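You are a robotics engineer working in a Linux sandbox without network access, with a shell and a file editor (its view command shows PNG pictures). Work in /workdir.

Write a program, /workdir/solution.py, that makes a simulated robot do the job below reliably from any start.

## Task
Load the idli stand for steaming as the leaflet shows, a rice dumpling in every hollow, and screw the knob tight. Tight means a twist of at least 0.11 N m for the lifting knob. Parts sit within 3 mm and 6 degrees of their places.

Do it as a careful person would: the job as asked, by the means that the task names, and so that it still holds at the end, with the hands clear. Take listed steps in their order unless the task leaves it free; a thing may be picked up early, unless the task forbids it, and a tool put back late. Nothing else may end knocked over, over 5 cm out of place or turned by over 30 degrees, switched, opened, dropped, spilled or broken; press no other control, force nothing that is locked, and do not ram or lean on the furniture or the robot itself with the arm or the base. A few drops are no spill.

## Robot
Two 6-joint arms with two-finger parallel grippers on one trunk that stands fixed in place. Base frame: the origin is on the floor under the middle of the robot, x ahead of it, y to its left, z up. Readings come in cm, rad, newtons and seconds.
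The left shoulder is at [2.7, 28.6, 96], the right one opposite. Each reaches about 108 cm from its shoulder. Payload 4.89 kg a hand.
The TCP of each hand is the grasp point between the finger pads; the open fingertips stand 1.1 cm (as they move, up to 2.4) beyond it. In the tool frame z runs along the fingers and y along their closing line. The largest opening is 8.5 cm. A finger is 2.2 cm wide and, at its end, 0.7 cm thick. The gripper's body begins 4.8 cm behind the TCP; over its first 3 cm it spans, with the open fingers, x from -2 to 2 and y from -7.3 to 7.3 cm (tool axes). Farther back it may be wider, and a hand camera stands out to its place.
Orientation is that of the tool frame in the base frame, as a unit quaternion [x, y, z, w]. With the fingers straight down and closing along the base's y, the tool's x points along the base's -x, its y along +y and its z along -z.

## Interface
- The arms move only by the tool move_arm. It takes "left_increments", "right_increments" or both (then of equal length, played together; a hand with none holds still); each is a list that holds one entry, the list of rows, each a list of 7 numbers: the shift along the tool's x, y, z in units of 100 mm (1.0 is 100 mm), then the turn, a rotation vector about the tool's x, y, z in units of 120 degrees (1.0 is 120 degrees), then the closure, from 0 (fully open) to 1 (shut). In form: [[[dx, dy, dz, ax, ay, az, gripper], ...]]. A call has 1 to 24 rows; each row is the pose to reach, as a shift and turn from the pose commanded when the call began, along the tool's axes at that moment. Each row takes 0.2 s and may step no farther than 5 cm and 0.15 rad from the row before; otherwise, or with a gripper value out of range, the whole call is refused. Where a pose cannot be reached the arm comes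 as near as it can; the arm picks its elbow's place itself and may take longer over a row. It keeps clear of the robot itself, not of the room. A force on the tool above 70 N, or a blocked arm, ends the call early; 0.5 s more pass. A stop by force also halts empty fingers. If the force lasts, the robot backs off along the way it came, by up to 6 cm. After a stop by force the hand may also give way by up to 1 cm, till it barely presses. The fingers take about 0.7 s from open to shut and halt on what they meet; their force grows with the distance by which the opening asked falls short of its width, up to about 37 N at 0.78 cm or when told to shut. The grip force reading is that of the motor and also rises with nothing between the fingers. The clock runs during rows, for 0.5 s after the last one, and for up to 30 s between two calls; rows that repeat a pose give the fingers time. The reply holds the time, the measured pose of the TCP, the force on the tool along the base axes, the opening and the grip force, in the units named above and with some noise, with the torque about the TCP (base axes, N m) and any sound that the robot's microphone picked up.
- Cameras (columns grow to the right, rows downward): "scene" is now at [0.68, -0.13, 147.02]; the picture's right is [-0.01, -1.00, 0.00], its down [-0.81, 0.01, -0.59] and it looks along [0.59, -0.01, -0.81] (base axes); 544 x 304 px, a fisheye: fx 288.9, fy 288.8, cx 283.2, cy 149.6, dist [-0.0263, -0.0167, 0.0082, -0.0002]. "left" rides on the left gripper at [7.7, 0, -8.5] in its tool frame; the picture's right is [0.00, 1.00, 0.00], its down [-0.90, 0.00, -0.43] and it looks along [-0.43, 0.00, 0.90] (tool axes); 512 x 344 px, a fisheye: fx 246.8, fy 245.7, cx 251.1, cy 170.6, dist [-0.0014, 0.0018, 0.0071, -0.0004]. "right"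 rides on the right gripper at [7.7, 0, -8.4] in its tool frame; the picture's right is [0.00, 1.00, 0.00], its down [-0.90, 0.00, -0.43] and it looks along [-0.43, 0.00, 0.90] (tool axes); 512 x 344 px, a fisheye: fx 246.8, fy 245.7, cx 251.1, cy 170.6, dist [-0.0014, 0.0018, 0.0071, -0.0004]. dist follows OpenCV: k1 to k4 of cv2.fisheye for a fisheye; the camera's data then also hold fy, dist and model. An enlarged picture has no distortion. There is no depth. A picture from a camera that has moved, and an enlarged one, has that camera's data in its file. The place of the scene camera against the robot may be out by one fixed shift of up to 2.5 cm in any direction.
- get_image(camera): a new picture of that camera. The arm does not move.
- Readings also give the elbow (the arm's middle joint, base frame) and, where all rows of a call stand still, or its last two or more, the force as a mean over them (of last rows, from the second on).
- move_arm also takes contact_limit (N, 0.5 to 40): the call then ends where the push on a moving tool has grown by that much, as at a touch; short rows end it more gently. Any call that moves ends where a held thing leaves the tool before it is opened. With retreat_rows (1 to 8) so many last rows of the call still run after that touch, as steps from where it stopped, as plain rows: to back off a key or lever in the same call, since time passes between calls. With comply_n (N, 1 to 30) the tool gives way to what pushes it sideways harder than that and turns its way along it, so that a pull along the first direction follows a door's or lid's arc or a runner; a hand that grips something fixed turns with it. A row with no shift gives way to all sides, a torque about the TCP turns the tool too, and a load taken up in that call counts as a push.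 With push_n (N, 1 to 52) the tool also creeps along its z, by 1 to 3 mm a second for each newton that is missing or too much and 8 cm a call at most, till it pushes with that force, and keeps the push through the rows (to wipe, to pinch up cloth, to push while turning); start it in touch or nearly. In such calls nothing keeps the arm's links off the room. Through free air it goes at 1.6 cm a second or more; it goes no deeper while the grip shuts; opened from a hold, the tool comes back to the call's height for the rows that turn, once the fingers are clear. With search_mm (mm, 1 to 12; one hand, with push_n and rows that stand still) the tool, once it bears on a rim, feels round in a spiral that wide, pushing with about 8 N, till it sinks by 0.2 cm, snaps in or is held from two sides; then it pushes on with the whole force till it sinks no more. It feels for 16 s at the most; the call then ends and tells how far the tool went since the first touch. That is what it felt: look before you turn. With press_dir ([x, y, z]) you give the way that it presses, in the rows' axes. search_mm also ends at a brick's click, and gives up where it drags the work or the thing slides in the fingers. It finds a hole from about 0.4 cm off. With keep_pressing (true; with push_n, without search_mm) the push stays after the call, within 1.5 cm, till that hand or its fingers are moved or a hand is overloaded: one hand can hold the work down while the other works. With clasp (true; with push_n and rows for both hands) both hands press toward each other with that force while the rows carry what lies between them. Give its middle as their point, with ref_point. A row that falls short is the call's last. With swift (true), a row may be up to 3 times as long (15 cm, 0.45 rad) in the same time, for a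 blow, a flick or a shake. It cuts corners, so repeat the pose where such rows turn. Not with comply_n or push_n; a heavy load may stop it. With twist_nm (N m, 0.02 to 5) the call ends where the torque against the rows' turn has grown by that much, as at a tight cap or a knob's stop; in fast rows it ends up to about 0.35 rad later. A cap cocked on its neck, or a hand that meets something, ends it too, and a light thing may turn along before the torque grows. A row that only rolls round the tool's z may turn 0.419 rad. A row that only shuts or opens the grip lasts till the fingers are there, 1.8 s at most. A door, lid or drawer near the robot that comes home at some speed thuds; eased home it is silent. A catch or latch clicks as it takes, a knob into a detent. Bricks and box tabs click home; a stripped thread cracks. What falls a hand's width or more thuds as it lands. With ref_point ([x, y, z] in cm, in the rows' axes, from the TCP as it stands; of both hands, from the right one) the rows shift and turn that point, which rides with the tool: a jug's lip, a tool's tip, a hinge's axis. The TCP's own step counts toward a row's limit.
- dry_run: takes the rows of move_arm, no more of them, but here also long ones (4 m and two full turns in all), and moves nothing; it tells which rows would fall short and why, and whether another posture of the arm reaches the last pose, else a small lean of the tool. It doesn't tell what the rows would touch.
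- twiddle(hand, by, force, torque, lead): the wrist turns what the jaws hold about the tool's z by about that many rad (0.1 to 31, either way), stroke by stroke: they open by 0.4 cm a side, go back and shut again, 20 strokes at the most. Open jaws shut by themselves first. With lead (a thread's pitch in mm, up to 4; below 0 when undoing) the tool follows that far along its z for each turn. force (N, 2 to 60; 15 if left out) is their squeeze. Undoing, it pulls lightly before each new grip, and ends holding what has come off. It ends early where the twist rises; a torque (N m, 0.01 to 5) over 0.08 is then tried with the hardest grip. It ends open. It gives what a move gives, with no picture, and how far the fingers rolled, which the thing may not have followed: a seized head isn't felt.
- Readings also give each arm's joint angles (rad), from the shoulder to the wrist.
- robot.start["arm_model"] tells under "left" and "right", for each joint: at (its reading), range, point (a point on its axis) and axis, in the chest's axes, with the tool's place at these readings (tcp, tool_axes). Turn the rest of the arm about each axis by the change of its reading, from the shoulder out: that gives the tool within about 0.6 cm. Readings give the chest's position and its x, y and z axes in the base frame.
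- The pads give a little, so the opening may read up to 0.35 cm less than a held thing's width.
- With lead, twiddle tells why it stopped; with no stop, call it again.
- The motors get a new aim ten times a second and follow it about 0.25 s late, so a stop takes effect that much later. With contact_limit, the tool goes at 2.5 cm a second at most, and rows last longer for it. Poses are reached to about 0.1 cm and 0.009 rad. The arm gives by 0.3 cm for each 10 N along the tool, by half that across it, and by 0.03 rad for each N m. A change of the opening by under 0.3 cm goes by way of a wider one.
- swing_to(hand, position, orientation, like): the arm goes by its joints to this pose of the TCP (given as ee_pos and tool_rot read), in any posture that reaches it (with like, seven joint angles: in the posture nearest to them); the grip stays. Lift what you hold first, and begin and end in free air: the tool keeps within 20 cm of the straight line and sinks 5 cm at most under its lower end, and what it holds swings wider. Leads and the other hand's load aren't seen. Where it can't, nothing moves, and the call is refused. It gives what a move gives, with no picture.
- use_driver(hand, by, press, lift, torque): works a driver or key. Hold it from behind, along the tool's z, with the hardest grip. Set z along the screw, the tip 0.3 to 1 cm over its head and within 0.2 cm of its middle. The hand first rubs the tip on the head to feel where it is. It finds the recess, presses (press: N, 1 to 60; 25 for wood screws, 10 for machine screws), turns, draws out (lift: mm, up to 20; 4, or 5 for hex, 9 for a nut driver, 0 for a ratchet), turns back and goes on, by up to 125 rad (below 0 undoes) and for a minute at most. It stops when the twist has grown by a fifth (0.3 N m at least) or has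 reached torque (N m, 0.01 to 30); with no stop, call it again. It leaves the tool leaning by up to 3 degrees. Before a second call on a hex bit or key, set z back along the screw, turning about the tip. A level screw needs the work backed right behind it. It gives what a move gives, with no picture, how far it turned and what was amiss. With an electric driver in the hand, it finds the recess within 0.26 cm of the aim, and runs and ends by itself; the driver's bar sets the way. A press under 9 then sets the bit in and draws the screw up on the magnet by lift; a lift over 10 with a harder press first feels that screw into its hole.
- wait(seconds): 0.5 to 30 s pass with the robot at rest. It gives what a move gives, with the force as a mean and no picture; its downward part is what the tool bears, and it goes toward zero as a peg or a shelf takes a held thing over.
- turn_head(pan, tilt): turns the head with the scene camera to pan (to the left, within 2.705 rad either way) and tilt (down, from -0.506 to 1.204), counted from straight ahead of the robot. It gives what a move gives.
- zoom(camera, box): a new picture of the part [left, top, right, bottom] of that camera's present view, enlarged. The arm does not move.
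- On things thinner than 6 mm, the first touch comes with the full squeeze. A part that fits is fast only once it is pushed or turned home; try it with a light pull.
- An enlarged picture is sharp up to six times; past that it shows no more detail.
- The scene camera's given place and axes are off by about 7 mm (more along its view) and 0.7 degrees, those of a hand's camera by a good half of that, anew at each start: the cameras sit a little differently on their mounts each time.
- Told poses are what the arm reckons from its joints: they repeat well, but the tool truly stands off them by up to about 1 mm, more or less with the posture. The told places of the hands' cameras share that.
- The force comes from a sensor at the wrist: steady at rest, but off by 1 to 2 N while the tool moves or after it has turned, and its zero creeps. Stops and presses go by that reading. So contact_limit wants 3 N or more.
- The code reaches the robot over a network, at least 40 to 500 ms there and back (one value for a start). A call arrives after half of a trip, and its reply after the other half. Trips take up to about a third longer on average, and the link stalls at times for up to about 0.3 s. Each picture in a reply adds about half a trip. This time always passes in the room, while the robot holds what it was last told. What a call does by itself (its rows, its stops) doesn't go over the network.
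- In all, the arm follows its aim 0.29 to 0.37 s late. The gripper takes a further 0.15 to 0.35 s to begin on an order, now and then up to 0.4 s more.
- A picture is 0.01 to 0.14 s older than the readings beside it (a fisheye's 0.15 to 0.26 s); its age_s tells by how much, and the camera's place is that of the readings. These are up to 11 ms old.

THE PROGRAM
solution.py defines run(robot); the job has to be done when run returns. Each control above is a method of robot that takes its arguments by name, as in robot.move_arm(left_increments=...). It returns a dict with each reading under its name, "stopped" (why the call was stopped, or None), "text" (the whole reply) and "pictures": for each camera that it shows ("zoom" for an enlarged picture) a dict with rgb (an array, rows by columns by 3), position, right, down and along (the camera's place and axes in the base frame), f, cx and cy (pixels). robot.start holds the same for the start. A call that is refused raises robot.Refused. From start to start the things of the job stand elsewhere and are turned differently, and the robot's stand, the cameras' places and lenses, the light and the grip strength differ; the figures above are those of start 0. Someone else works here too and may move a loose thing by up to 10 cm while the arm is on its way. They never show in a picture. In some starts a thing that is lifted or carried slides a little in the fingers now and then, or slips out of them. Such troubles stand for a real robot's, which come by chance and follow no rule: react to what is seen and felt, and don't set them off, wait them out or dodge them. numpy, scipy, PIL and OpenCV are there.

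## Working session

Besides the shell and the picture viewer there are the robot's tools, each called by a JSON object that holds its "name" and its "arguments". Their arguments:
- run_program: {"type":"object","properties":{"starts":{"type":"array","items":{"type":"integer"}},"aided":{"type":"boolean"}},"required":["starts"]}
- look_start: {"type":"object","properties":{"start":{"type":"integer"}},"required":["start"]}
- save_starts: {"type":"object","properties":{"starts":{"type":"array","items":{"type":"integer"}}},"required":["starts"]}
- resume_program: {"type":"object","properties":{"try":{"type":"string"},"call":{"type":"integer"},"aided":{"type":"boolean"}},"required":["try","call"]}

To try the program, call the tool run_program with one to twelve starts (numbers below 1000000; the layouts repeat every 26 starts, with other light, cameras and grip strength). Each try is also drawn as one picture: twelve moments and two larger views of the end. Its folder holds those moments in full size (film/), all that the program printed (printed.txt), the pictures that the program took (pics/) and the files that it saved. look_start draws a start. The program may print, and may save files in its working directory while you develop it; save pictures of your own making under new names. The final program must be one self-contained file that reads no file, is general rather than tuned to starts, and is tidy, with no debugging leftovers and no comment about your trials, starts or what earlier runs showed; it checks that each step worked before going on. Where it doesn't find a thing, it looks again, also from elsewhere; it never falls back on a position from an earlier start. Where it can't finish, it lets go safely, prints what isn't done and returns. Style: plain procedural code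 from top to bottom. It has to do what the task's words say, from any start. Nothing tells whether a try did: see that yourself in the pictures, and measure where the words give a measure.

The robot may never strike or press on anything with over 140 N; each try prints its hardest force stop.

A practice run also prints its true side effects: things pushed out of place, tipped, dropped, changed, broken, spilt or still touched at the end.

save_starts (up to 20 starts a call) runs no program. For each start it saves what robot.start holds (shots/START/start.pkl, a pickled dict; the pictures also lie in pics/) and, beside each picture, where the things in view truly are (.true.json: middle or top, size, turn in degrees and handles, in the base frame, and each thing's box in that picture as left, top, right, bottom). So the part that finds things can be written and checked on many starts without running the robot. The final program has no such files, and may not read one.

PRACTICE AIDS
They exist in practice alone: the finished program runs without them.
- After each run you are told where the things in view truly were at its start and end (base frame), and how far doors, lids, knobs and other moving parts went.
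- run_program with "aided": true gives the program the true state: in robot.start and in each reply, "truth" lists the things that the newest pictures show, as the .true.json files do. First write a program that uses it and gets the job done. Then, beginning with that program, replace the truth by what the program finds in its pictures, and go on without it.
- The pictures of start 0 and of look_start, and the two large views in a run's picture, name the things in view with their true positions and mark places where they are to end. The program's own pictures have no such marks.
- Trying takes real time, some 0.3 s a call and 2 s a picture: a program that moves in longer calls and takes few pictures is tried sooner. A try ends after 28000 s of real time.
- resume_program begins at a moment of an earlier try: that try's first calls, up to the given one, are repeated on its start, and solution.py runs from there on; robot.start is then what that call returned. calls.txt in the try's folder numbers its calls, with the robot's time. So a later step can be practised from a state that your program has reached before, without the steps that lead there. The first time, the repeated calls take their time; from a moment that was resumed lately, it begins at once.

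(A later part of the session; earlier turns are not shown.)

```bash
cd /workdir && sed -n 1000,1510p solution.py
```

```text
def measure(job, pic, thing):
    """Set a loose thing's place from a close picture. Tells whether it is there."""
    kind = thing["kind"]
    if kind == "plate":
        base, axes, quality = find_round(pic, kind, thing["base"], 2)
    else:
        found = find_small([pic], kind, on_support(job, around(thing["base"], 2, 0.125)), 1)
        if not found:
            return False
        starts, reaches = (around(found[0], 1.6, 0.3), (0.3, 0.3)) if kind == "spacer" else (found, (0.6, 0.4, 0.3))
        base, axes, quality = max((fit(pic, kind, at, np.eye(3), SLIDE, reaches) for at in starts),
                                  key=lambda pose: pose[2])
    there = quality > (0.6 if kind == "spacer" else 0.42)
    if there:
        thing.update(base=base, axes=axes)
    return there


def examine(job, thing):
    """Set the place of a spacer or the knob from enlarged pictures from three sides. Gives its axis if it is there."""
    hand, pics = nearer_hand(job, thing["base"]), []
    for side in CLOSE_VIEWS:
        pic = view(job, hand, thing["base"], *side)
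        middle = np.clip(project(pic, thing["base"] + [0, 0, 1.2]), 48, np.array(pic["rgb"].shape[1::-1]) - 48)
        pics.append(look(job, hand, [int(pixel) for pixel in (*(middle - 48), *(middle + 48))]))
    for found in find_small(pics, thing["kind"], on_support(job, around(thing["base"], 2.5, 0.25)), 1):
        quality, base, axis = resting_pose(pics, thing["kind"], on_support(job, around(found, 2, 0.15)))
        if quality > 0.46:
            thing.update(base=base, doubt=0)
            return axis
    job["missed"][thing["kind"]].append(thing["base"])
    thing["doubt"] += 1
    return None


def check_stand(job, pic):
    """Make sure that the stand is where it was, and follow small shifts. Gives its top plate's place and axes."""
    if job["plates"]:
        base, axes, quality = fit(pic, "plate", top_plate(job), turned(job["yaw"]), ROCK)
    else:
        base, axes, quality = fit(pic, "foot", job["stand"], np.eye(3), SLIDE)
    covered_up = job["held"] == "plate"
    if quality < (0.1 if covered_up else 0.25) or gap(base, job["stand"]) > 0.8:
        raise RuntimeError("the stand is not seen where it was")
    if not covered_up:
        stand_is_at(job, base, 1 - 0.15 / max(gap(base, job["stand"]), 0.15))
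        job["yaw"] += wrap(yaw_of(axes) - job["yaw"])
    return base, axes


def count_if_on_rod(job, pic, kind):
    """Look for the next plate, spacer or knob in its place on the rod, and count it if it is there."""
    if kind == "plate":
        base, axes, quality = find_round(pic, kind, seat(job), 0.9)
        there = quality > 0.34 and gap(base, job["stand"]) < 1.2
        if there:
            job["below"] += wrap(job["yaw"] - job["below"], THIRD) / max(job["plates"], 1)
            job.update(yaw=yaw_of(axes), filled=set(), turns=0)
    else:
        scores = blob_scores(pic, kind, around(seat(job) + [0, 0, BLOB[kind][1]], 0.8, 0.2))
        there = np.nan_to_num(scores).max() > (0.58 if kind == "knob" else 0.18)
    job[kind + "s"] += bool(there)
    return there


def inspect_stand(job, hand):
    """Find the stand from above, even if it has been moved, and see what is on it."""
    take_over(job, hand)
    job["knobs"], scores = 0, []
    for aside in (0, 45, -45, 20, -20):
        pic = view(job, hand, top_plate(job) if job["plates"] else job["stand"], aside, 20, 32, 27)
        awaited = "knob" if job["plates"] == 3 and not job["knobs"] else next_part(job)
        if awaited in ("plate", "spacer", "knob") and not job["held"]:
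            count_if_on_rod(job, pic, awaited)
        if job["plates"]:
            base, axes, quality = fit(pic, "plate", *find_round(pic, "plate", top_plate(job), 11)[:2], ROCK, (0.4, 0.3))
        else:
            base, axes, quality = find_round(pic, "foot", job["stand"], 11)
        if quality < 0.3:
            continue
        turn, moved = wrap(yaw_of(axes) - job["yaw"], THIRD), gap(base, job["stand"]) > 1
        job["yaw"], job["below"] = job["yaw"] + turn, job["below"] + turn * moved
        stand_is_at(job, base, 1 if moved else 1 / (len(scores) + 1))
        scores = [] if moved else scores + [hollow_scores(pic, base, turned(job["yaw"]), job["knobs"])]
        if len(scores) == 2:
            if job["plates"] > job["spacers"]:
                mean = (np.fmax(*scores) + np.fmin(*scores)) / 2
                job["filled"] |= set(np.flatnonzero(mean > FILLED))
                job["filled"] -= set(np.flatnonzero(mean < FILLED - 0.1))
            return
    raise RuntimeError("the stand was not found")


# ---------------------------------------------------------------- handling

def let_go(job, pose):
    """Open the fingers a little and draw the hand straight up to a pose."""
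    set_fingers(job, job["hand"], opening_for(job["held"]) - 0.3)
    job["held"] = None
    go(job, job["hand"], [pose])


def take_hold(job, hand, kind, pose):
    """Go down gently to a grip from above it and shut the fingers."""
    job["hand"], start = hand, pose_of(job, hand)
    go(job, hand, [raised(pose, 4)])
    job["held"] = kind
    if not move(job, hand, [pose], step=1, contact_limit=5) or pose_of(job, hand)[2] < pose[2] + 0.25:
        set_fingers(job, hand, GRIP[kind][2] - (0.6 if kind == "dumpling" else 1.5))
    if not holding(job):
        let_go(job, start)
        raise RuntimeError(f"the fingers did not get hold of the {kind}")


def hover(job, hand, kind, pose):
    """Bring a hand to a pose, opened for a part."""
    take_over(job, hand)
    set_fingers(job, hand, opening_for(kind))
    travel(job, hand, pose)


def lower(job, pose, limit=6):
    """Let the load down till it bears on something. Gives how far over the pose that was."""
    move(job, job["hand"], [raised(pose, -0.4)], step=1, contact_limit=limit)
    return pose_of(job, job["hand"])[2] - pose[2]


def make_room(job, thing):
    """Move the stand away from a part that it overhangs or hides. Tells whether there was need to."""
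    needed = crowding(job["stand"], thing["base"]) > 0 and job["shifts"] < SHIFTS
    if needed:
        shift_stand(job, stand_spot(job, thing["base"]))
    return needed


def choose(job, kind, target, yaw):
    """The score, the two grips, the hand and the thing for the next part; things near the stand go first."""
    things = sorted((thing for thing in job["things"] if thing["kind"] == kind),
                    key=lambda thing: (thing["doubt"], gap(thing["base"], job["stand"])))
    plans = []
    for thing in things:
        for hand in ("left", "right") if kind == "plate" else ("right", "left"):
            turn = None if yaw is None else yaw - yaw_of(thing["axes"])
            plans.append((*plan_transfer(job, hand, kind, thing, target, turn), hand, thing))
            if plans[-1][0] > 1.45:
                break
        if max(plan[0] for plan in plans) > 1:
            break
    if not plans:
        raise RuntimeError(f"no {kind} was found")
    return max(plans, key=lambda plan: max(plan[0], 0) / (1 + 8 * plan[-1]["doubt"]))


def fetch(job, kind, target, yaw=None):
    """Pick up a part for a place on the stand. Gives the heading and lean to put it there with."""
    for _ in range(5):
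        score, pick, put, hand, thing = choose(job, kind, target, yaw)
        if score <= 0:
            make_room(job, thing)
            raise RuntimeError(f"no hand could get at the {kind}")
        hover(job, hand, kind, raised(pick, HOVER))
        expected = thing["base"]
        if not measure(job, look(job, hand), thing):
            job["missed"][kind].append(expected)
            raise RuntimeError(f"the {kind} is not where it was seen")
        pick = grip_poses(kind, thing["base"], pick[3], pick[4])
        score = grip_scores(job, hand, kind, pick, HOVER, obstacles(job, thing))[0]
        if gap(expected, thing["base"]) < (0.8 if score > 1.2 else 0.2):
            break
    job["missed"][kind].append(thing["base"])
    take_hold(job, hand, kind, pick[0])
    job["missed"][kind].pop()
    job["things"], job["origin"] = [other for other in job["things"] if other is not thing], thing["base"]
    go(job, hand, [raised(pick[0], 5)])
    if yaw is not None:
        put[3] += np.clip(wrap(yaw - yaw_of(thing["axes"]) - put[3] + pick[0, 3], THIRD), -3 * DEG, 3 * DEG)
    return put[3:]


def set_down(job):
    """Put the load back on the table, at the free spot nearest to where it came from."""
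    hand, kind = job["hand"], job["held"]
    take_over(job, hand)
    radius, lean, allowed = PLATE_R if kind == "plate" else KNOB_R, pose_of(job, hand)[4:], 1.2
    spots = on_support(job, around(job["origin"], 45, 1.5))
    spots = spots[(spots[:, 0] > 60 + radius) & (spots[:, 1] < 42 - radius) & (spots[:, 2] == TABLE)]
    for spot in sorted(spots, key=lambda spot: gap(spot, job["origin"])):
        if allowed > 4 or distances(job, spot, obstacles(job)) < radius + 0.3:
            continue
        poses, scores = rate_grips(job, hand, kind, spot, HOVER, lean, obstacles(job))
        if scores.max() > 0.8:
            pose = poses[0, np.argmax(scores)]
            travel(job, hand, raised(pose, 6))
            if lower(job, pose, 4) < allowed:
                return let_go(job, raised(pose, HOVER))
            go(job, hand, [raised(pose, HOVER)])
            job["things"].append({"kind": "dumpling", "base": spot})
            allowed += 1
    raise RuntimeError(f"the {kind} could not be set down")


def lay_flat(job, thing):
    """Take a plate off what it leans on, and set it down level."""
    score, hand, pick, lean = max((plan_lifting(job, hand, thing) for hand in job["axis"]), key=lambda plan: plan[0])
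    if score <= 0:
        raise RuntimeError("a leaning plate is out of reach")
    hover(job, hand, "plate", raised(pick, HOVER))
    take_hold(job, hand, "plate", pick)
    go(job, hand, [raised(pick, 8), np.array([*raised(pick, 8)[:4], lean])])
    set_down(job)


def stand_up(job, thing):
    """If a spacer or the knob has fallen over, put it upright on a free spot. Tells whether it was there at all."""
    for _ in range(6):
        axis = examine(job, thing)
        if axis is not None and axis[2] > 0.9:
            return True
        if make_room(job, thing):
            continue
        if axis is None:
            return False
        hemmed = thing["kind"] == "spacer" and distances(job, thing["base"] + [0, 0, 1], obstacles(job, thing)) < 2.8
        plans = [plan_righting(job, hand, thing, axis, pinch) for hand in job["axis"] for pinch in {False, hemmed}]
        score, hand, pick, put = max(plans, key=lambda plan: plan[0])
        if score < -6:
            break
        hover(job, hand, thing["kind"], raised(pick, HOVER))
        take_hold(job, hand, thing["kind"], pick)
        job["origin"] = thing["base"] = on_support(job, put[:3] + 2.3 * axes_of(put)[:, 2])
        go(job, hand, [raised(pick, 6)])
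        travel(job, hand, raised(put, 6))
        lower(job, put, 3)
        let_go(job, raised(put, HOVER))
    thing["doubt"] = 2
    return True


def find_rod(job, kind, pose):
    """Lower a part on to the rod, feeling for it where it does not go on at once. Tells whether it reached its seat."""
    hand, short = job["hand"], lower(job, pose)
    if kind == "knob":
        highest = short
        for ahead, aside in DABS[1:3] + DABS:
            if short < max(0.28, highest - 0.28) or not holding(job):
                return holding(job)
            spot = pose + [*(ahead * bearing(pose[3]) + aside * bearing(pose[3] + np.pi / 2)), 0, 0]
            go(job, hand, [raised(pose_of(job, hand), highest + 0.4 - short), raised(spot, highest + 0.4)])
            short = lower(job, spot)
            highest = max(highest, short)
        return False
    for width in (5, 9):
        if short < 0.6 or not holding(job):
            break
        down = tool_axes(job, hand).T @ [0, 0, -1]
        send(job, hand, [[0] * 6] * 3, push_n=6, search_mm=width, press_dir=down.tolist())
        short = lower(job, np.array([*pose_of(job, hand)[:2], *pose[2:]]))
    return short < 1.2 and holding(job)


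def thread(job, kind):
    """Put a plate, a spacer or the knob on the rod."""
    yaw = job["yaw"] if job["plates"] else handy_yaw(job)
    grip = fetch(job, kind, seat(job), yaw if kind == "plate" else None)
    hand, rise = job["hand"], rise_over_rod(seat(job))
    travel(job, hand, raised(grip_poses(kind, seat(job), *grip)[0], rise))
    check_stand(job, look(job, hand))
    pose = grip_poses(kind, seat(job), *grip)[0]
    go(job, hand, [raised(pose, rise - 0.6)])
    if not find_rod(job, kind, pose):
        raise RuntimeError(f"the {kind} did not go on the rod")
    let_go(job, np.array([*pose_of(job, hand)[:2], pose[2] + max(rise, 7), *grip]))
    job["rolled"], pic = 0.0, look(job, hand)
    if not count_if_on_rod(job, pic, kind):
        raise RuntimeError(f"the {kind} is not seen on the rod")
    job["grip"] = grip - [job["yaw"], 0]
    check_stand(job, pic)


def askew(job):
    """The turn that would bring the top plate's hollows over those below, if it is worth making now."""
    if job["plates"] == job["spacers"] or job["knobs"] or job["turns"] >= 6:
        return 0
    if job["plates"] == 1:
        turn, bearable = wrap(handy_yaw(job) - job["yaw"], THIRD), (20, 35, 60, 60)
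    else:
        turn, bearable = wrap(job["below"] - job["yaw"], THIRD), (1.5, 5, 2.5, 2)
    return turn if abs(turn) > bearable[len(job["filled"])] * DEG else 0


def turn_plate(job):
    """Turn the top plate on the rod. Its hub has eight flats; gripping two of them squarely does not disturb it."""
    job["turns"] += 1
    turn, rise = np.clip(askew(job), -30 * DEG, 30 * DEG), max(rise_over_rod(top_plate(job)), 7)
    square, lean, plans = job["grip"][0] + job["yaw"], job["grip"][1], []
    for hand in SIDE:
        straight = straight_heading(hand, job["stand"])
        headings = square + 3 * DEG * (np.round((straight - square) / (3 * DEG)) + np.arange(-32, 33))
        ends = [grip_poses("plate", top_plate(job), headings + part, lean) for part in (0, turn / 2, turn)]
        scores = np.min([grip_scores(job, hand, "plate", poses, rise, obstacles(job, "face")) for poses in ends], 0)
        dislike = 2 * np.abs(wrap(headings - square, 45 * DEG)) + 0.1 * np.abs(headings - straight)
        scores = np.where(scores > 0, scores + 1 - dislike + 0.3 * (hand == job["hand"]), -1)
        plans.append((scores.max(), hand, headings[np.argmax(scores)]))
    score, hand, heading = max(plans)
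    if score < 0:
        return
    take_over(job, hand)
    pick, put = grip_poses("plate", top_plate(job), [heading, heading + turn], lean)
    hover(job, hand, "plate", raised(pick, rise))
    take_hold(job, hand, "plate", pick)
    move(job, hand, along_path([pick, raised(put, 0.1)], 1, 0.04))
    let_go(job, raised(put, rise))
    job["yaw"] += turn
    check_stand(job, look(job, hand))
    job["grip"] = put[3:] - [job["yaw"], 0]


def fill_hollow(job):
    """Lay a dumpling in the empty hollow that is farthest away."""
    nests = hollows_of(top_plate(job), turned(job["yaw"]), NEST_H + DROP)
    number = max({0, 1, 2} - job["filled"], key=lambda number: gap(nests[number], shoulder("right")))
    grip = fetch(job, "dumpling", nests[number])
    hand, rise = job["hand"], rise_over_rod(nests[number])
    travel(job, hand, raised(grip_poses("dumpling", nests[number], *grip)[0], rise))
    nest = hollows_of(*check_stand(job, look(job, hand)), NEST_H + DROP)[number]
    pose = grip_poses("dumpling", nest, *grip)[0]
    go(job, hand, [raised(pose, rise)])
    short = lower(job, raised(pose, 0.4), 4) + 0.4
    if 2 < short < 4 and holding(job):
        job["filled"].add(number)
    if short > 1 or not holding(job):
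        raise RuntimeError("the dumpling did not get down to its hollow")
    let_go(job, raised(pose, max(rise, 9)))
    job["filled"].add(number)
    pic = look(job, hand)
    if hollow_scores(pic, *check_stand(job, pic), job["knobs"])[number] < FILLED:
        raise RuntimeError("the dumpling is not seen in its hollow")


def shift_stand(job, spot):
    """Lift the stand by its rod and set it on a spot close by."""
    job["shifts"] += 1
    leans, posts, plans = np.array(LEANS["foot"]) * DEG, obstacles(job, "stand"), []
    above = [0, 0, np.clip(seat(job)[2] - TABLE - 10.4, 0, 3.4)]
    for hand in job["axis"]:
        picks, here = rate_grips(job, hand, "foot", job["stand"] + above, 7, leans, posts)
        there = rate_grips(job, hand, "foot", spot + above, 7, leans, posts)[1]
        best = np.unravel_index(np.argmax(np.minimum(here, there)), here.shape)
        plans.append((np.minimum(here, there)[best], hand, tuple(picks[best][3:])))
    score, hand, grip = max(plans)
    if score <= 0:
        raise RuntimeError("the stand is out of reach")
    hover(job, hand, "foot", raised(grip_poses("foot", job["stand"] + above, *grip)[0], 7))
    check_stand(job, look(job, hand))
    pick, put = [grip_poses("foot", base + above, *grip)[0] for base in (job["stand"], spot)]
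    swept = job["stand"] + np.linspace(0, 1, 20)[:, None] * (spot - job["stand"])
    lift = 1.0 if distances(job, swept, posts).min() > (PLATE_R if job["plates"] else FOOT_R) + 0.3 else 4.5
    take_hold(job, hand, "foot", pick)
    move(job, hand, [raised(pick, lift), raised(put, lift)], step=0.6)
    if holding(job):
        lower(job, np.array([*pose_of(job, hand)[:2], *put[2:]]))
    stand_is_at(job, job["stand"] + (pose_of(job, hand) - pick)[:3])
    let_go(job, raised(pose_of(job, hand), 7))
    inspect_stand(job, hand)


def twist_after(job, hand, turn):
    """Turn the upright hand a little clockwise and read the twist on it."""
    send(job, hand, [[0, 0, 0, 0, 0, turn / THIRD]] * (3 if turn else 1))
    return job["now"][hand + "_ft_torque"][2]


def screw_knob(job):
    """Run the knob down its thread, then turn it on in small steps till the mean of the twists read is enough."""
    sunk = [0, 0, 0.1 - min(job["rolled"] * PITCH_MM / (20 * np.pi), THREAD_H)]
    posts = obstacles(job, "knob")
    plans = [(hand, *rate_grips(job, hand, "knob", seat(job) + sunk, 4.5, np.zeros(1), posts)) for hand in SIDE]
    hand, poses, scores = max(plans, key=lambda plan: plan[2].max())
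    grip = poses[0, np.argmax(scores), 3:]
    job["hand"] = hand
    hover(job, hand, "knob", raised(grip_poses("knob", seat(job) + sunk, *grip)[0], 4.5))
    check_stand(job, look(job, hand))
    if move(job, hand, grip_poses("knob", seat(job) + sunk, *grip), step=1, contact_limit=5):
        raise RuntimeError("the fingers did not get round the knob")
    for _ in range(6):
        job["now"] = job["robot"].twiddle(hand=hand, by=14, force=15, torque=0.07, lead=PITCH_MM)
        job["rolled"] += job["now"].get("fingers rolled", 0)
        seated = "twist" in (job["now"]["stopped"] or "") and job["rolled"] > 25
        if seated:
            break
    set_fingers(job, hand, opening_for("knob"))
    if not seated:
        raise RuntimeError("the knob did not run down its thread")
    go(job, hand, [np.array([*pose_of(job, hand)[:3], grip[0] + 0.4, 0])])
    zero = np.mean([twist_after(job, hand, 0) for _ in range(4)])
    job["held"], twists = "knob", [0.0] * 4
    set_fingers(job, hand, GRIP["knob"][2] - 1.5)
    send(job, hand, [[0, 0, BEAR_DOWN / 10, 0, 0, 0]])
    while len(twists) < 26 and holding(job) and np.mean(twists[-4:]) < TWIST_AIM:
        twists.append(twist_after(job, hand, 0.04) - zero)
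    job["twist"] = np.convolve(twists, np.full(4, 0.25)).max()
    let_go(job, raised(pose_of(job, hand), 5))
    if job["twist"] < TWIST_LEAST:
        raise RuntimeError("the knob did not come tight")


# ---------------------------------------------------------------- the job

def free_hand(job):
    """Open a hand that has lost its load, and draw it up clear of the rod."""
    hand = job["hand"]
    if job["held"] and not holding(job):
        set_fingers(job, hand, opening_for(job["held"]))
        job["held"] = None
    pose = pose_of(job, hand)
    if pose[2] < TABLE + ROD_H + 7:
        move(job, hand, [raised(pose, TABLE + ROD_H + 7 - pose[2])])


def get_bearings(job):
    """Find the stand and everything loose, at the start and after any setback."""
    free_hand(job)
    if job["axis"]:
        inspect_stand(job, OTHER[job["hand"]] if job["held"] else "right")
    else:
        find_stand(job, close_pictures(job) if job["table"] else first_look(job))
        calibrate(job, "right")
    if job["held"]:
        set_down(job)
    kind = next_part(job)
    for _ in range(3 if kind else 0):
        take_stock(job, close_pictures(job))
        leaning = [thing for thing in job["things"] if thing["kind"] == "plate" and thing["base"][2] > TABLE + 0.01]
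        if not leaning:
            break
        lay_flat(job, max(leaning, key=lambda thing: thing["base"][2]))
    if kind in RESTS:
        loose = COUNT[kind] - used(job, kind)
        for thing in job["things"]:
            if thing["kind"] == kind and loose:
                loose -= stand_up(job, thing)


def next_step(job):
    spot, kind = stand_spot(job), next_part(job)
    if kind and gap(spot, job["stand"]) > 0 and job["shifts"] < SHIFTS:
        shift_stand(job, spot)
    elif "left" not in job["axis"]:
        calibrate(job, "left")
    elif askew(job):
        turn_plate(job)
    elif kind == "dumpling":
        fill_hollow(job)
    elif kind:
        thread(job, kind)
    else:
        screw_knob(job)


def load_stand(job):
    """Work step by step; after a setback look at everything anew. Gives the last setback if too many come in a row."""
    setbacks, sure, most = 0, False, 0
    while job["twist"] < TWIST_LEAST:
        try:
            if not sure:
                get_bearings(job)
            sure = True
            next_step(job)
        except (RuntimeError, job["robot"].Refused) as trouble:
            setbacks, sure = setbacks + 1, False
            if setbacks == PATIENCE:
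                return trouble
            print(f"Looking again, as {trouble}.")
        done = sum(used(job, kind) for kind in COUNT)
        if done > most:
            setbacks, most = 0, done
    return None


def run(robot):
    job = {
        # The robot: its last readings, what it holds and where that came from.
        "robot": robot, "now": robot.start, "closure": {"left": 0, "right": 0},
        "hand": "left", "held": None, "origin": None,
        # For each hand's camera: how it sits, the table's colour and the stand's axis as it sees them.
        "mount": {hand: np.zeros(6) for hand in SIDE}, "table": {}, "axis": {},
        # The room. Until they are seen, the wall counts as near and the stand as far out of the way.
        "wall": -68.0, "stand": np.array([200, 0, TABLE]), "leaflet": None, "tray": None,
        "things": [], "missed": {kind: [] for kind in COUNT},
        # The work so far: the parts on the stand, the turn of its top plate and of those below, the knob.
        "shifts": 0, "plates": 0, "spacers": 0, "knobs": 0, "filled": set(),
        "yaw": 0.0, "below": 0.0, "turns": 0, "grip": np.array([0, 36 * DEG]), "rolled": 0.0, "twist": 0.0}
    trouble = load_stand(job)
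    if trouble:
        tally = ", ".join(f"{used(job, kind)} of {COUNT[kind]} {kind}s" for kind in COUNT)
        print(f"Not done, as {trouble}. The knob is not tight, and the stand holds {tally}.")
    else:
        print(f"The stand is loaded, and the knob took a twist of {job['twist']:.2f} N m.")
    try:
        if holding(job):
            above = pose_of(job, job["hand"])
            lower(job, raised(above, TABLE + 2 - above[2]), 4)
            let_go(job, above)
        free_hand(job)
        for hand in SIDE:
            travel(job, hand, REST[hand])
    except (RuntimeError, robot.Refused) as trouble:
        print(f"The hands are not back at rest, as {trouble}.")
```

```bash
cd /workdir && ls runs/043_start3004 runs/043_start3004/pics | head -150; cat t_pics.py; cat runs/043_start3004/calls.txt | awk '{print}' | cut -c1-160 | sed -n 1,400p | grep -n -i -E "stop|slip|left the" | head -40
```

```text
runs/043_start3004:
calls.txt
film
film.png
pics
printed.txt
solution.py

runs/043_start3004/pics:
000_left.json
000_left.png
000_right.json
000_right.png
000_scene.json
000_scene.png
004_zoom.json
004_zoom.png
005_zoom.json
005_zoom.png
006_zoom.json
006_zoom.png
007_zoom.json
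007_zoom.png
008_zoom.json
008_zoom.png
011_right.json
011_right.png
013_right.json
013_right.png
016_right.json
016_right.png
018_right.json
018_right.png
021_right.json
021_right.png
023_right.json
023_right.png
026_right.json
026_right.png
028_right.json
028_right.png
032_left.json
032_left.png
035_left.json
035_left.png
037_left.json
037_left.png
040_left.json
040_left.png
043_left.json
043_left.png
045_left.json
045_left.png
048_left.json
048_left.png
050_left.json
050_left.png
054_left.json
054_left.png
062_left.json
062_left.png
069_left.json
069_left.png
075_right.json
075_right.png
082_right.json
082_right.png
089_right.json
089_right.png
093_right.json
093_right.png
100_right.json
100_right.png
106_right.json
106_right.png
109_right.json
109_right.png
117_right.json
117_right.png
123_right.json
123_right.png
126_right.json
126_right.png
135_right.json
135_right.png
138_right.json
138_right.png
140_right.json
140_right.png
142_right.json
142_right.png
144_right.json
144_right.png
147_right.json
147_right.png
150_left.json
150_left.png
152_left.json
152_left.png
155_left.json
155_left.png
157_left.json
157_left.png
162_right.json
162_right.png
168_right.json
168_right.png
175_left.json
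175_left.png
177_left.json
177_left.png
185_right.json
185_right.png
188_right.json
188_right.png
190_right.json
190_right.png
192_right.json
192_right.png
195_left.json
195_left.png
197_left.json
197_left.png
200_left.json
200_left.png
202_left.json
202_left.png
205_right.json
205_right.png
206_zoom.json
206_zoom.png
208_right.json
208_right.png
209_zoom.json
209_zoom.png
212_right.json
212_right.png
213_zoom.json
213_zoom.png
216_right.json
216_right.png
222_right.json
222_right.png
228_right.json
228_right.png
232_left.json
232_left.png
239_left.json
239_left.png
244_left.json
import glob,json,os,sys
r=sys.argv[1]
F=sorted(glob.glob('runs/%s/pics/*.json'%r))
C=[l.split() for l in open('runs/%s/calls.txt'%r)]
P=[c for c in C if c[3] in('get_image','zoom')]
F=[f for f in F if not os.path.basename(f).startswith('000')]
if len(sys.argv)==2:
    print(' '.join('%s:%s(%d,%d,%d)'%(c[0],os.path.basename(f).split('_')[1][0],*json.load(open(f))['position']) for f,c in zip(F,P)))
else:
    from mont import mont
    D={c[0]:f[:-4]+'png' for f,c in zip(F,P)}
    mont([D[a] for a in sys.argv[2:]],'/tmp/show.png',3,512,labels=sys.argv[2:])
```

```bash
cd /workdir && python3 t_pics.py 043_start3004; echo; sed -n 120,200p runs/043_start3004/calls.txt | cut -c1-200
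```

```text
3:z(35,34,116) 4:z(35,34,116) 5:z(36,-39,116) 6:z(36,-39,116) 7:z(36,-39,116) 9:r(70,-3,99) 11:r(53,-23,96) 13:r(74,-37,100) 15:r(55,-22,110) 17:r(58,-23,107) 19:r(84,-21,107) 21:r(84,-46,107) 23:r(59,-45,106) 26:l(59,9,106) 28:l(83,9,106) 30:l(84,29,107) 32:l(58,29,106) 34:l(81,-1,99) 36:l(57,-6,96) 38:l(58,-28,99) 40:l(59,-7,109) 43:l(77,0,91) 49:l(70,-11,96) 54:l(70,-11,96) 58:r(55,-24,93) 64:r(78,-33,98) 69:r(78,-33,98) 72:r(80,-16,92) 78:r(70,-9,98) 83:r(70,-9,98) 86:r(55,-31,93) 92:r(63,-22,98) 97:r(63,-23,98) 100:r(61,-31,92) 108:r(62,-22,102) 110:r(68,-33,102) 112:r(58,-23,107) 114:r(84,-21,106) 116:r(85,-46,106) 118:r(59,-45,107) 121:l(59,9,106) 123:l(83,9,106) 125:l(84,29,106) 127:l(58,29,106) 131:r(83,-31,92) 137:r(63,-22,98) 143:l(64,-11,102) 145:l(62,-23,102) 152:r(58,-23,106) 154:r(84,-21,106) 156:r(84,-46,106) 158:r(59,-45,107) 161:l(59,9,106) 163:l(83,9,106) 165:l(84,29,106) 167:l(58,29,106) 170:r(94,-27,94) 171:z(94,-27,94) 173:r(92,-39,95) 174:z(92,-39,95) 176:r(93,-52,94) 177:z(93,-52,94) 180:r(94,-35,89) 186:r(66,-21,95) 191:r(66,-21,95) 195:l(61,8,91) 201:l(67,-16,96) 206:l(67,-16,96) 210:r(84,-31,94) 216:r(73,-18,99) 221:r(73,-18,99) 225:r(60,-41,93) 231:r(70,-9,98) 236:r(70,-9,98) 239:r(84,-43,92) 245:r(63,-23,98) 250:r(63,-22,98) 253:r(62,-22,107) 255:r(68,-33,107) 257:r(58,-23,107) 259:r(84,-21,107) 261:r(85,-46,107) 263:r(59,-45,107) 266:l(59,9,107) 268:l(83,9,107) 270:l(84,29,106) 272:l(58,29,107) 275:r(62,-22,107) 277:r(68,-33,107) 279:r(58,-23,107) 281:r(84,-21,107) 283:r(84,-46,107) 285:r(59,-45,106) 288:l(59,9,106) 290:l(84,9,106) 292:l(84,29,106) 294:l(58,29,107) 297:r(61,-22,107) 299:r(68,-33,107) 301:r(58,-23,107) 303:r(84,-21,106) 305:r(85,-46,107) 307:r(59,-45,106) 310:l(59,9,106) 312:l(83,9,106) 314:l(84,29,106) 316:l(58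,29,107) 319:r(61,-22,107) 321:r(68,-33,107) 323:r(58,-23,106) 325:r(84,-21,106) 327:r(85,-46,107) 329:r(59,-45,107) 332:l(59,8,107) 334:l(83,9,106) 336:l(84,29,106) 338:l(58,29,106) 341:r(61,-22,107) 343:r(68,-33,107) 345:r(58,-23,107) 347:r(84,-21,107) 349:r(85,-46,107) 351:r(59,-45,106) 354:l(59,9,106) 356:l(83,9,106) 358:l(84,29,106) 360:l(58,29,107) 363:r(61,-22,107) 365:r(68,-33,107) 367:r(58,-23,107) 369:r(84,-21,106) 371:r(85,-46,107) 373:r(59,-45,106) 376:l(59,9,107) 378:l(83,9,106) 380:l(84,29,106) 382:l(58,29,106) 385:r(62,-22,107) 387:r(68,-33,107) 389:r(58,-23,107) 391:r(84,-21,107) 393:r(85,-46,106) 395:r(59,-45,107) 398:l(59,9,106) 400:l(83,9,106) 402:l(84,29,106) 404:l(58,29,106)

120 232.1 s move_arm
121 232.2 s get_image
122 235.0 s move_arm
123 235.1 s get_image
124 237.8 s move_arm
125 237.9 s get_image
126 240.7 s move_arm
127 240.8 s get_image
128 246.4 s move_arm
129 248.3 s move_arm
130 252.9 s move_arm
131 253.0 s get_image
132 254.9 s move_arm
133 257.6 s move_arm
134 259.3 s move_arm
135 260.9 s move_arm
136 264.0 s move_arm
137 264.1 s get_image
138 265.5 s move_arm
139 271.2 s move_arm
140 273.3 s move_arm
141 277.1 s move_arm
142 281.6 s move_arm
143 281.7 s get_image
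144 284.8 s move_arm
145 284.9 s get_image
146 289.8 s move_arm
147 294.6 s move_arm
148 298.0 s move_arm
149 299.6 s move_arm
150 301.5 s move_arm
151 304.9 s move_arm
152 305.0 s get_image
153 307.8 s move_arm
154 308.0 s get_image
155 311.0 s move_arm
156 311.1 s get_image
157 314.1 s move_arm
158 314.2 s get_image
159 317.4 s move_arm
160 321.0 s move_arm
161 321.1 s get_image
162 323.9 s move_arm
163 324.0 s get_image
164 326.6 s move_arm
165 326.8 s get_image
166 329.6 s move_arm
167 329.7 s get_image
168 335.1 s move_arm
169 339.8 s move_arm
170 340.0 s get_image
171 340.2 s zoom
172 343.2 s move_arm
173 343.3 s get_image
174 343.5 s zoom
175 346.9 s move_arm
176 347.1 s get_image
177 347.3 s zoom
178 350.1 s move_arm
179 353.8 s move_arm
180 354.0 s get_image
181 355.7 s move_arm
182 358.4 s move_arm
183 360.2 s move_arm
184 361.7 s move_arm
185 365.0 s move_arm
186 365.2 s get_image
187 366.6 s move_arm
188 372.3 s move_arm
189 374.1 s move_arm
190 376.0 s move_arm
191 376.1 s get_image
192 380.2 s move_arm
193 381.6 s move_arm
194 385.7 s move_arm
195 385.8 s get_image
196 387.5 s move_arm
197 390.2 s move_arm
198 392.0 s move_arm
199 393.5 s move_arm
200 396.7 s move_arm
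```

View /workdir/runs/043_start3004/film.png

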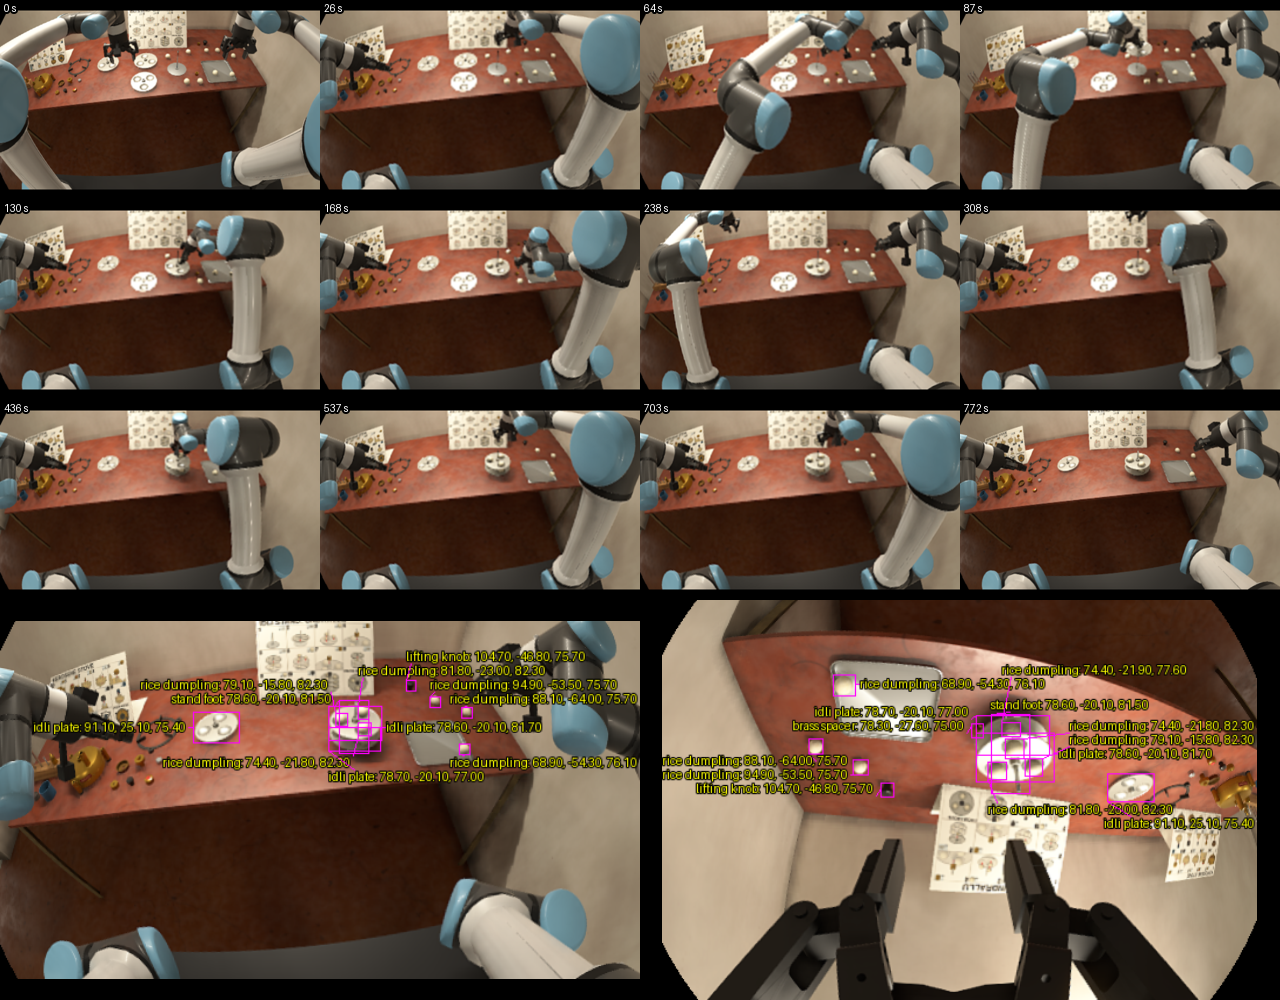

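```bash
cd /workdir && python3 t_pics.py 043_start3004 100 108 110 112 253 255 257 259 263
```

```text
(no output)
```

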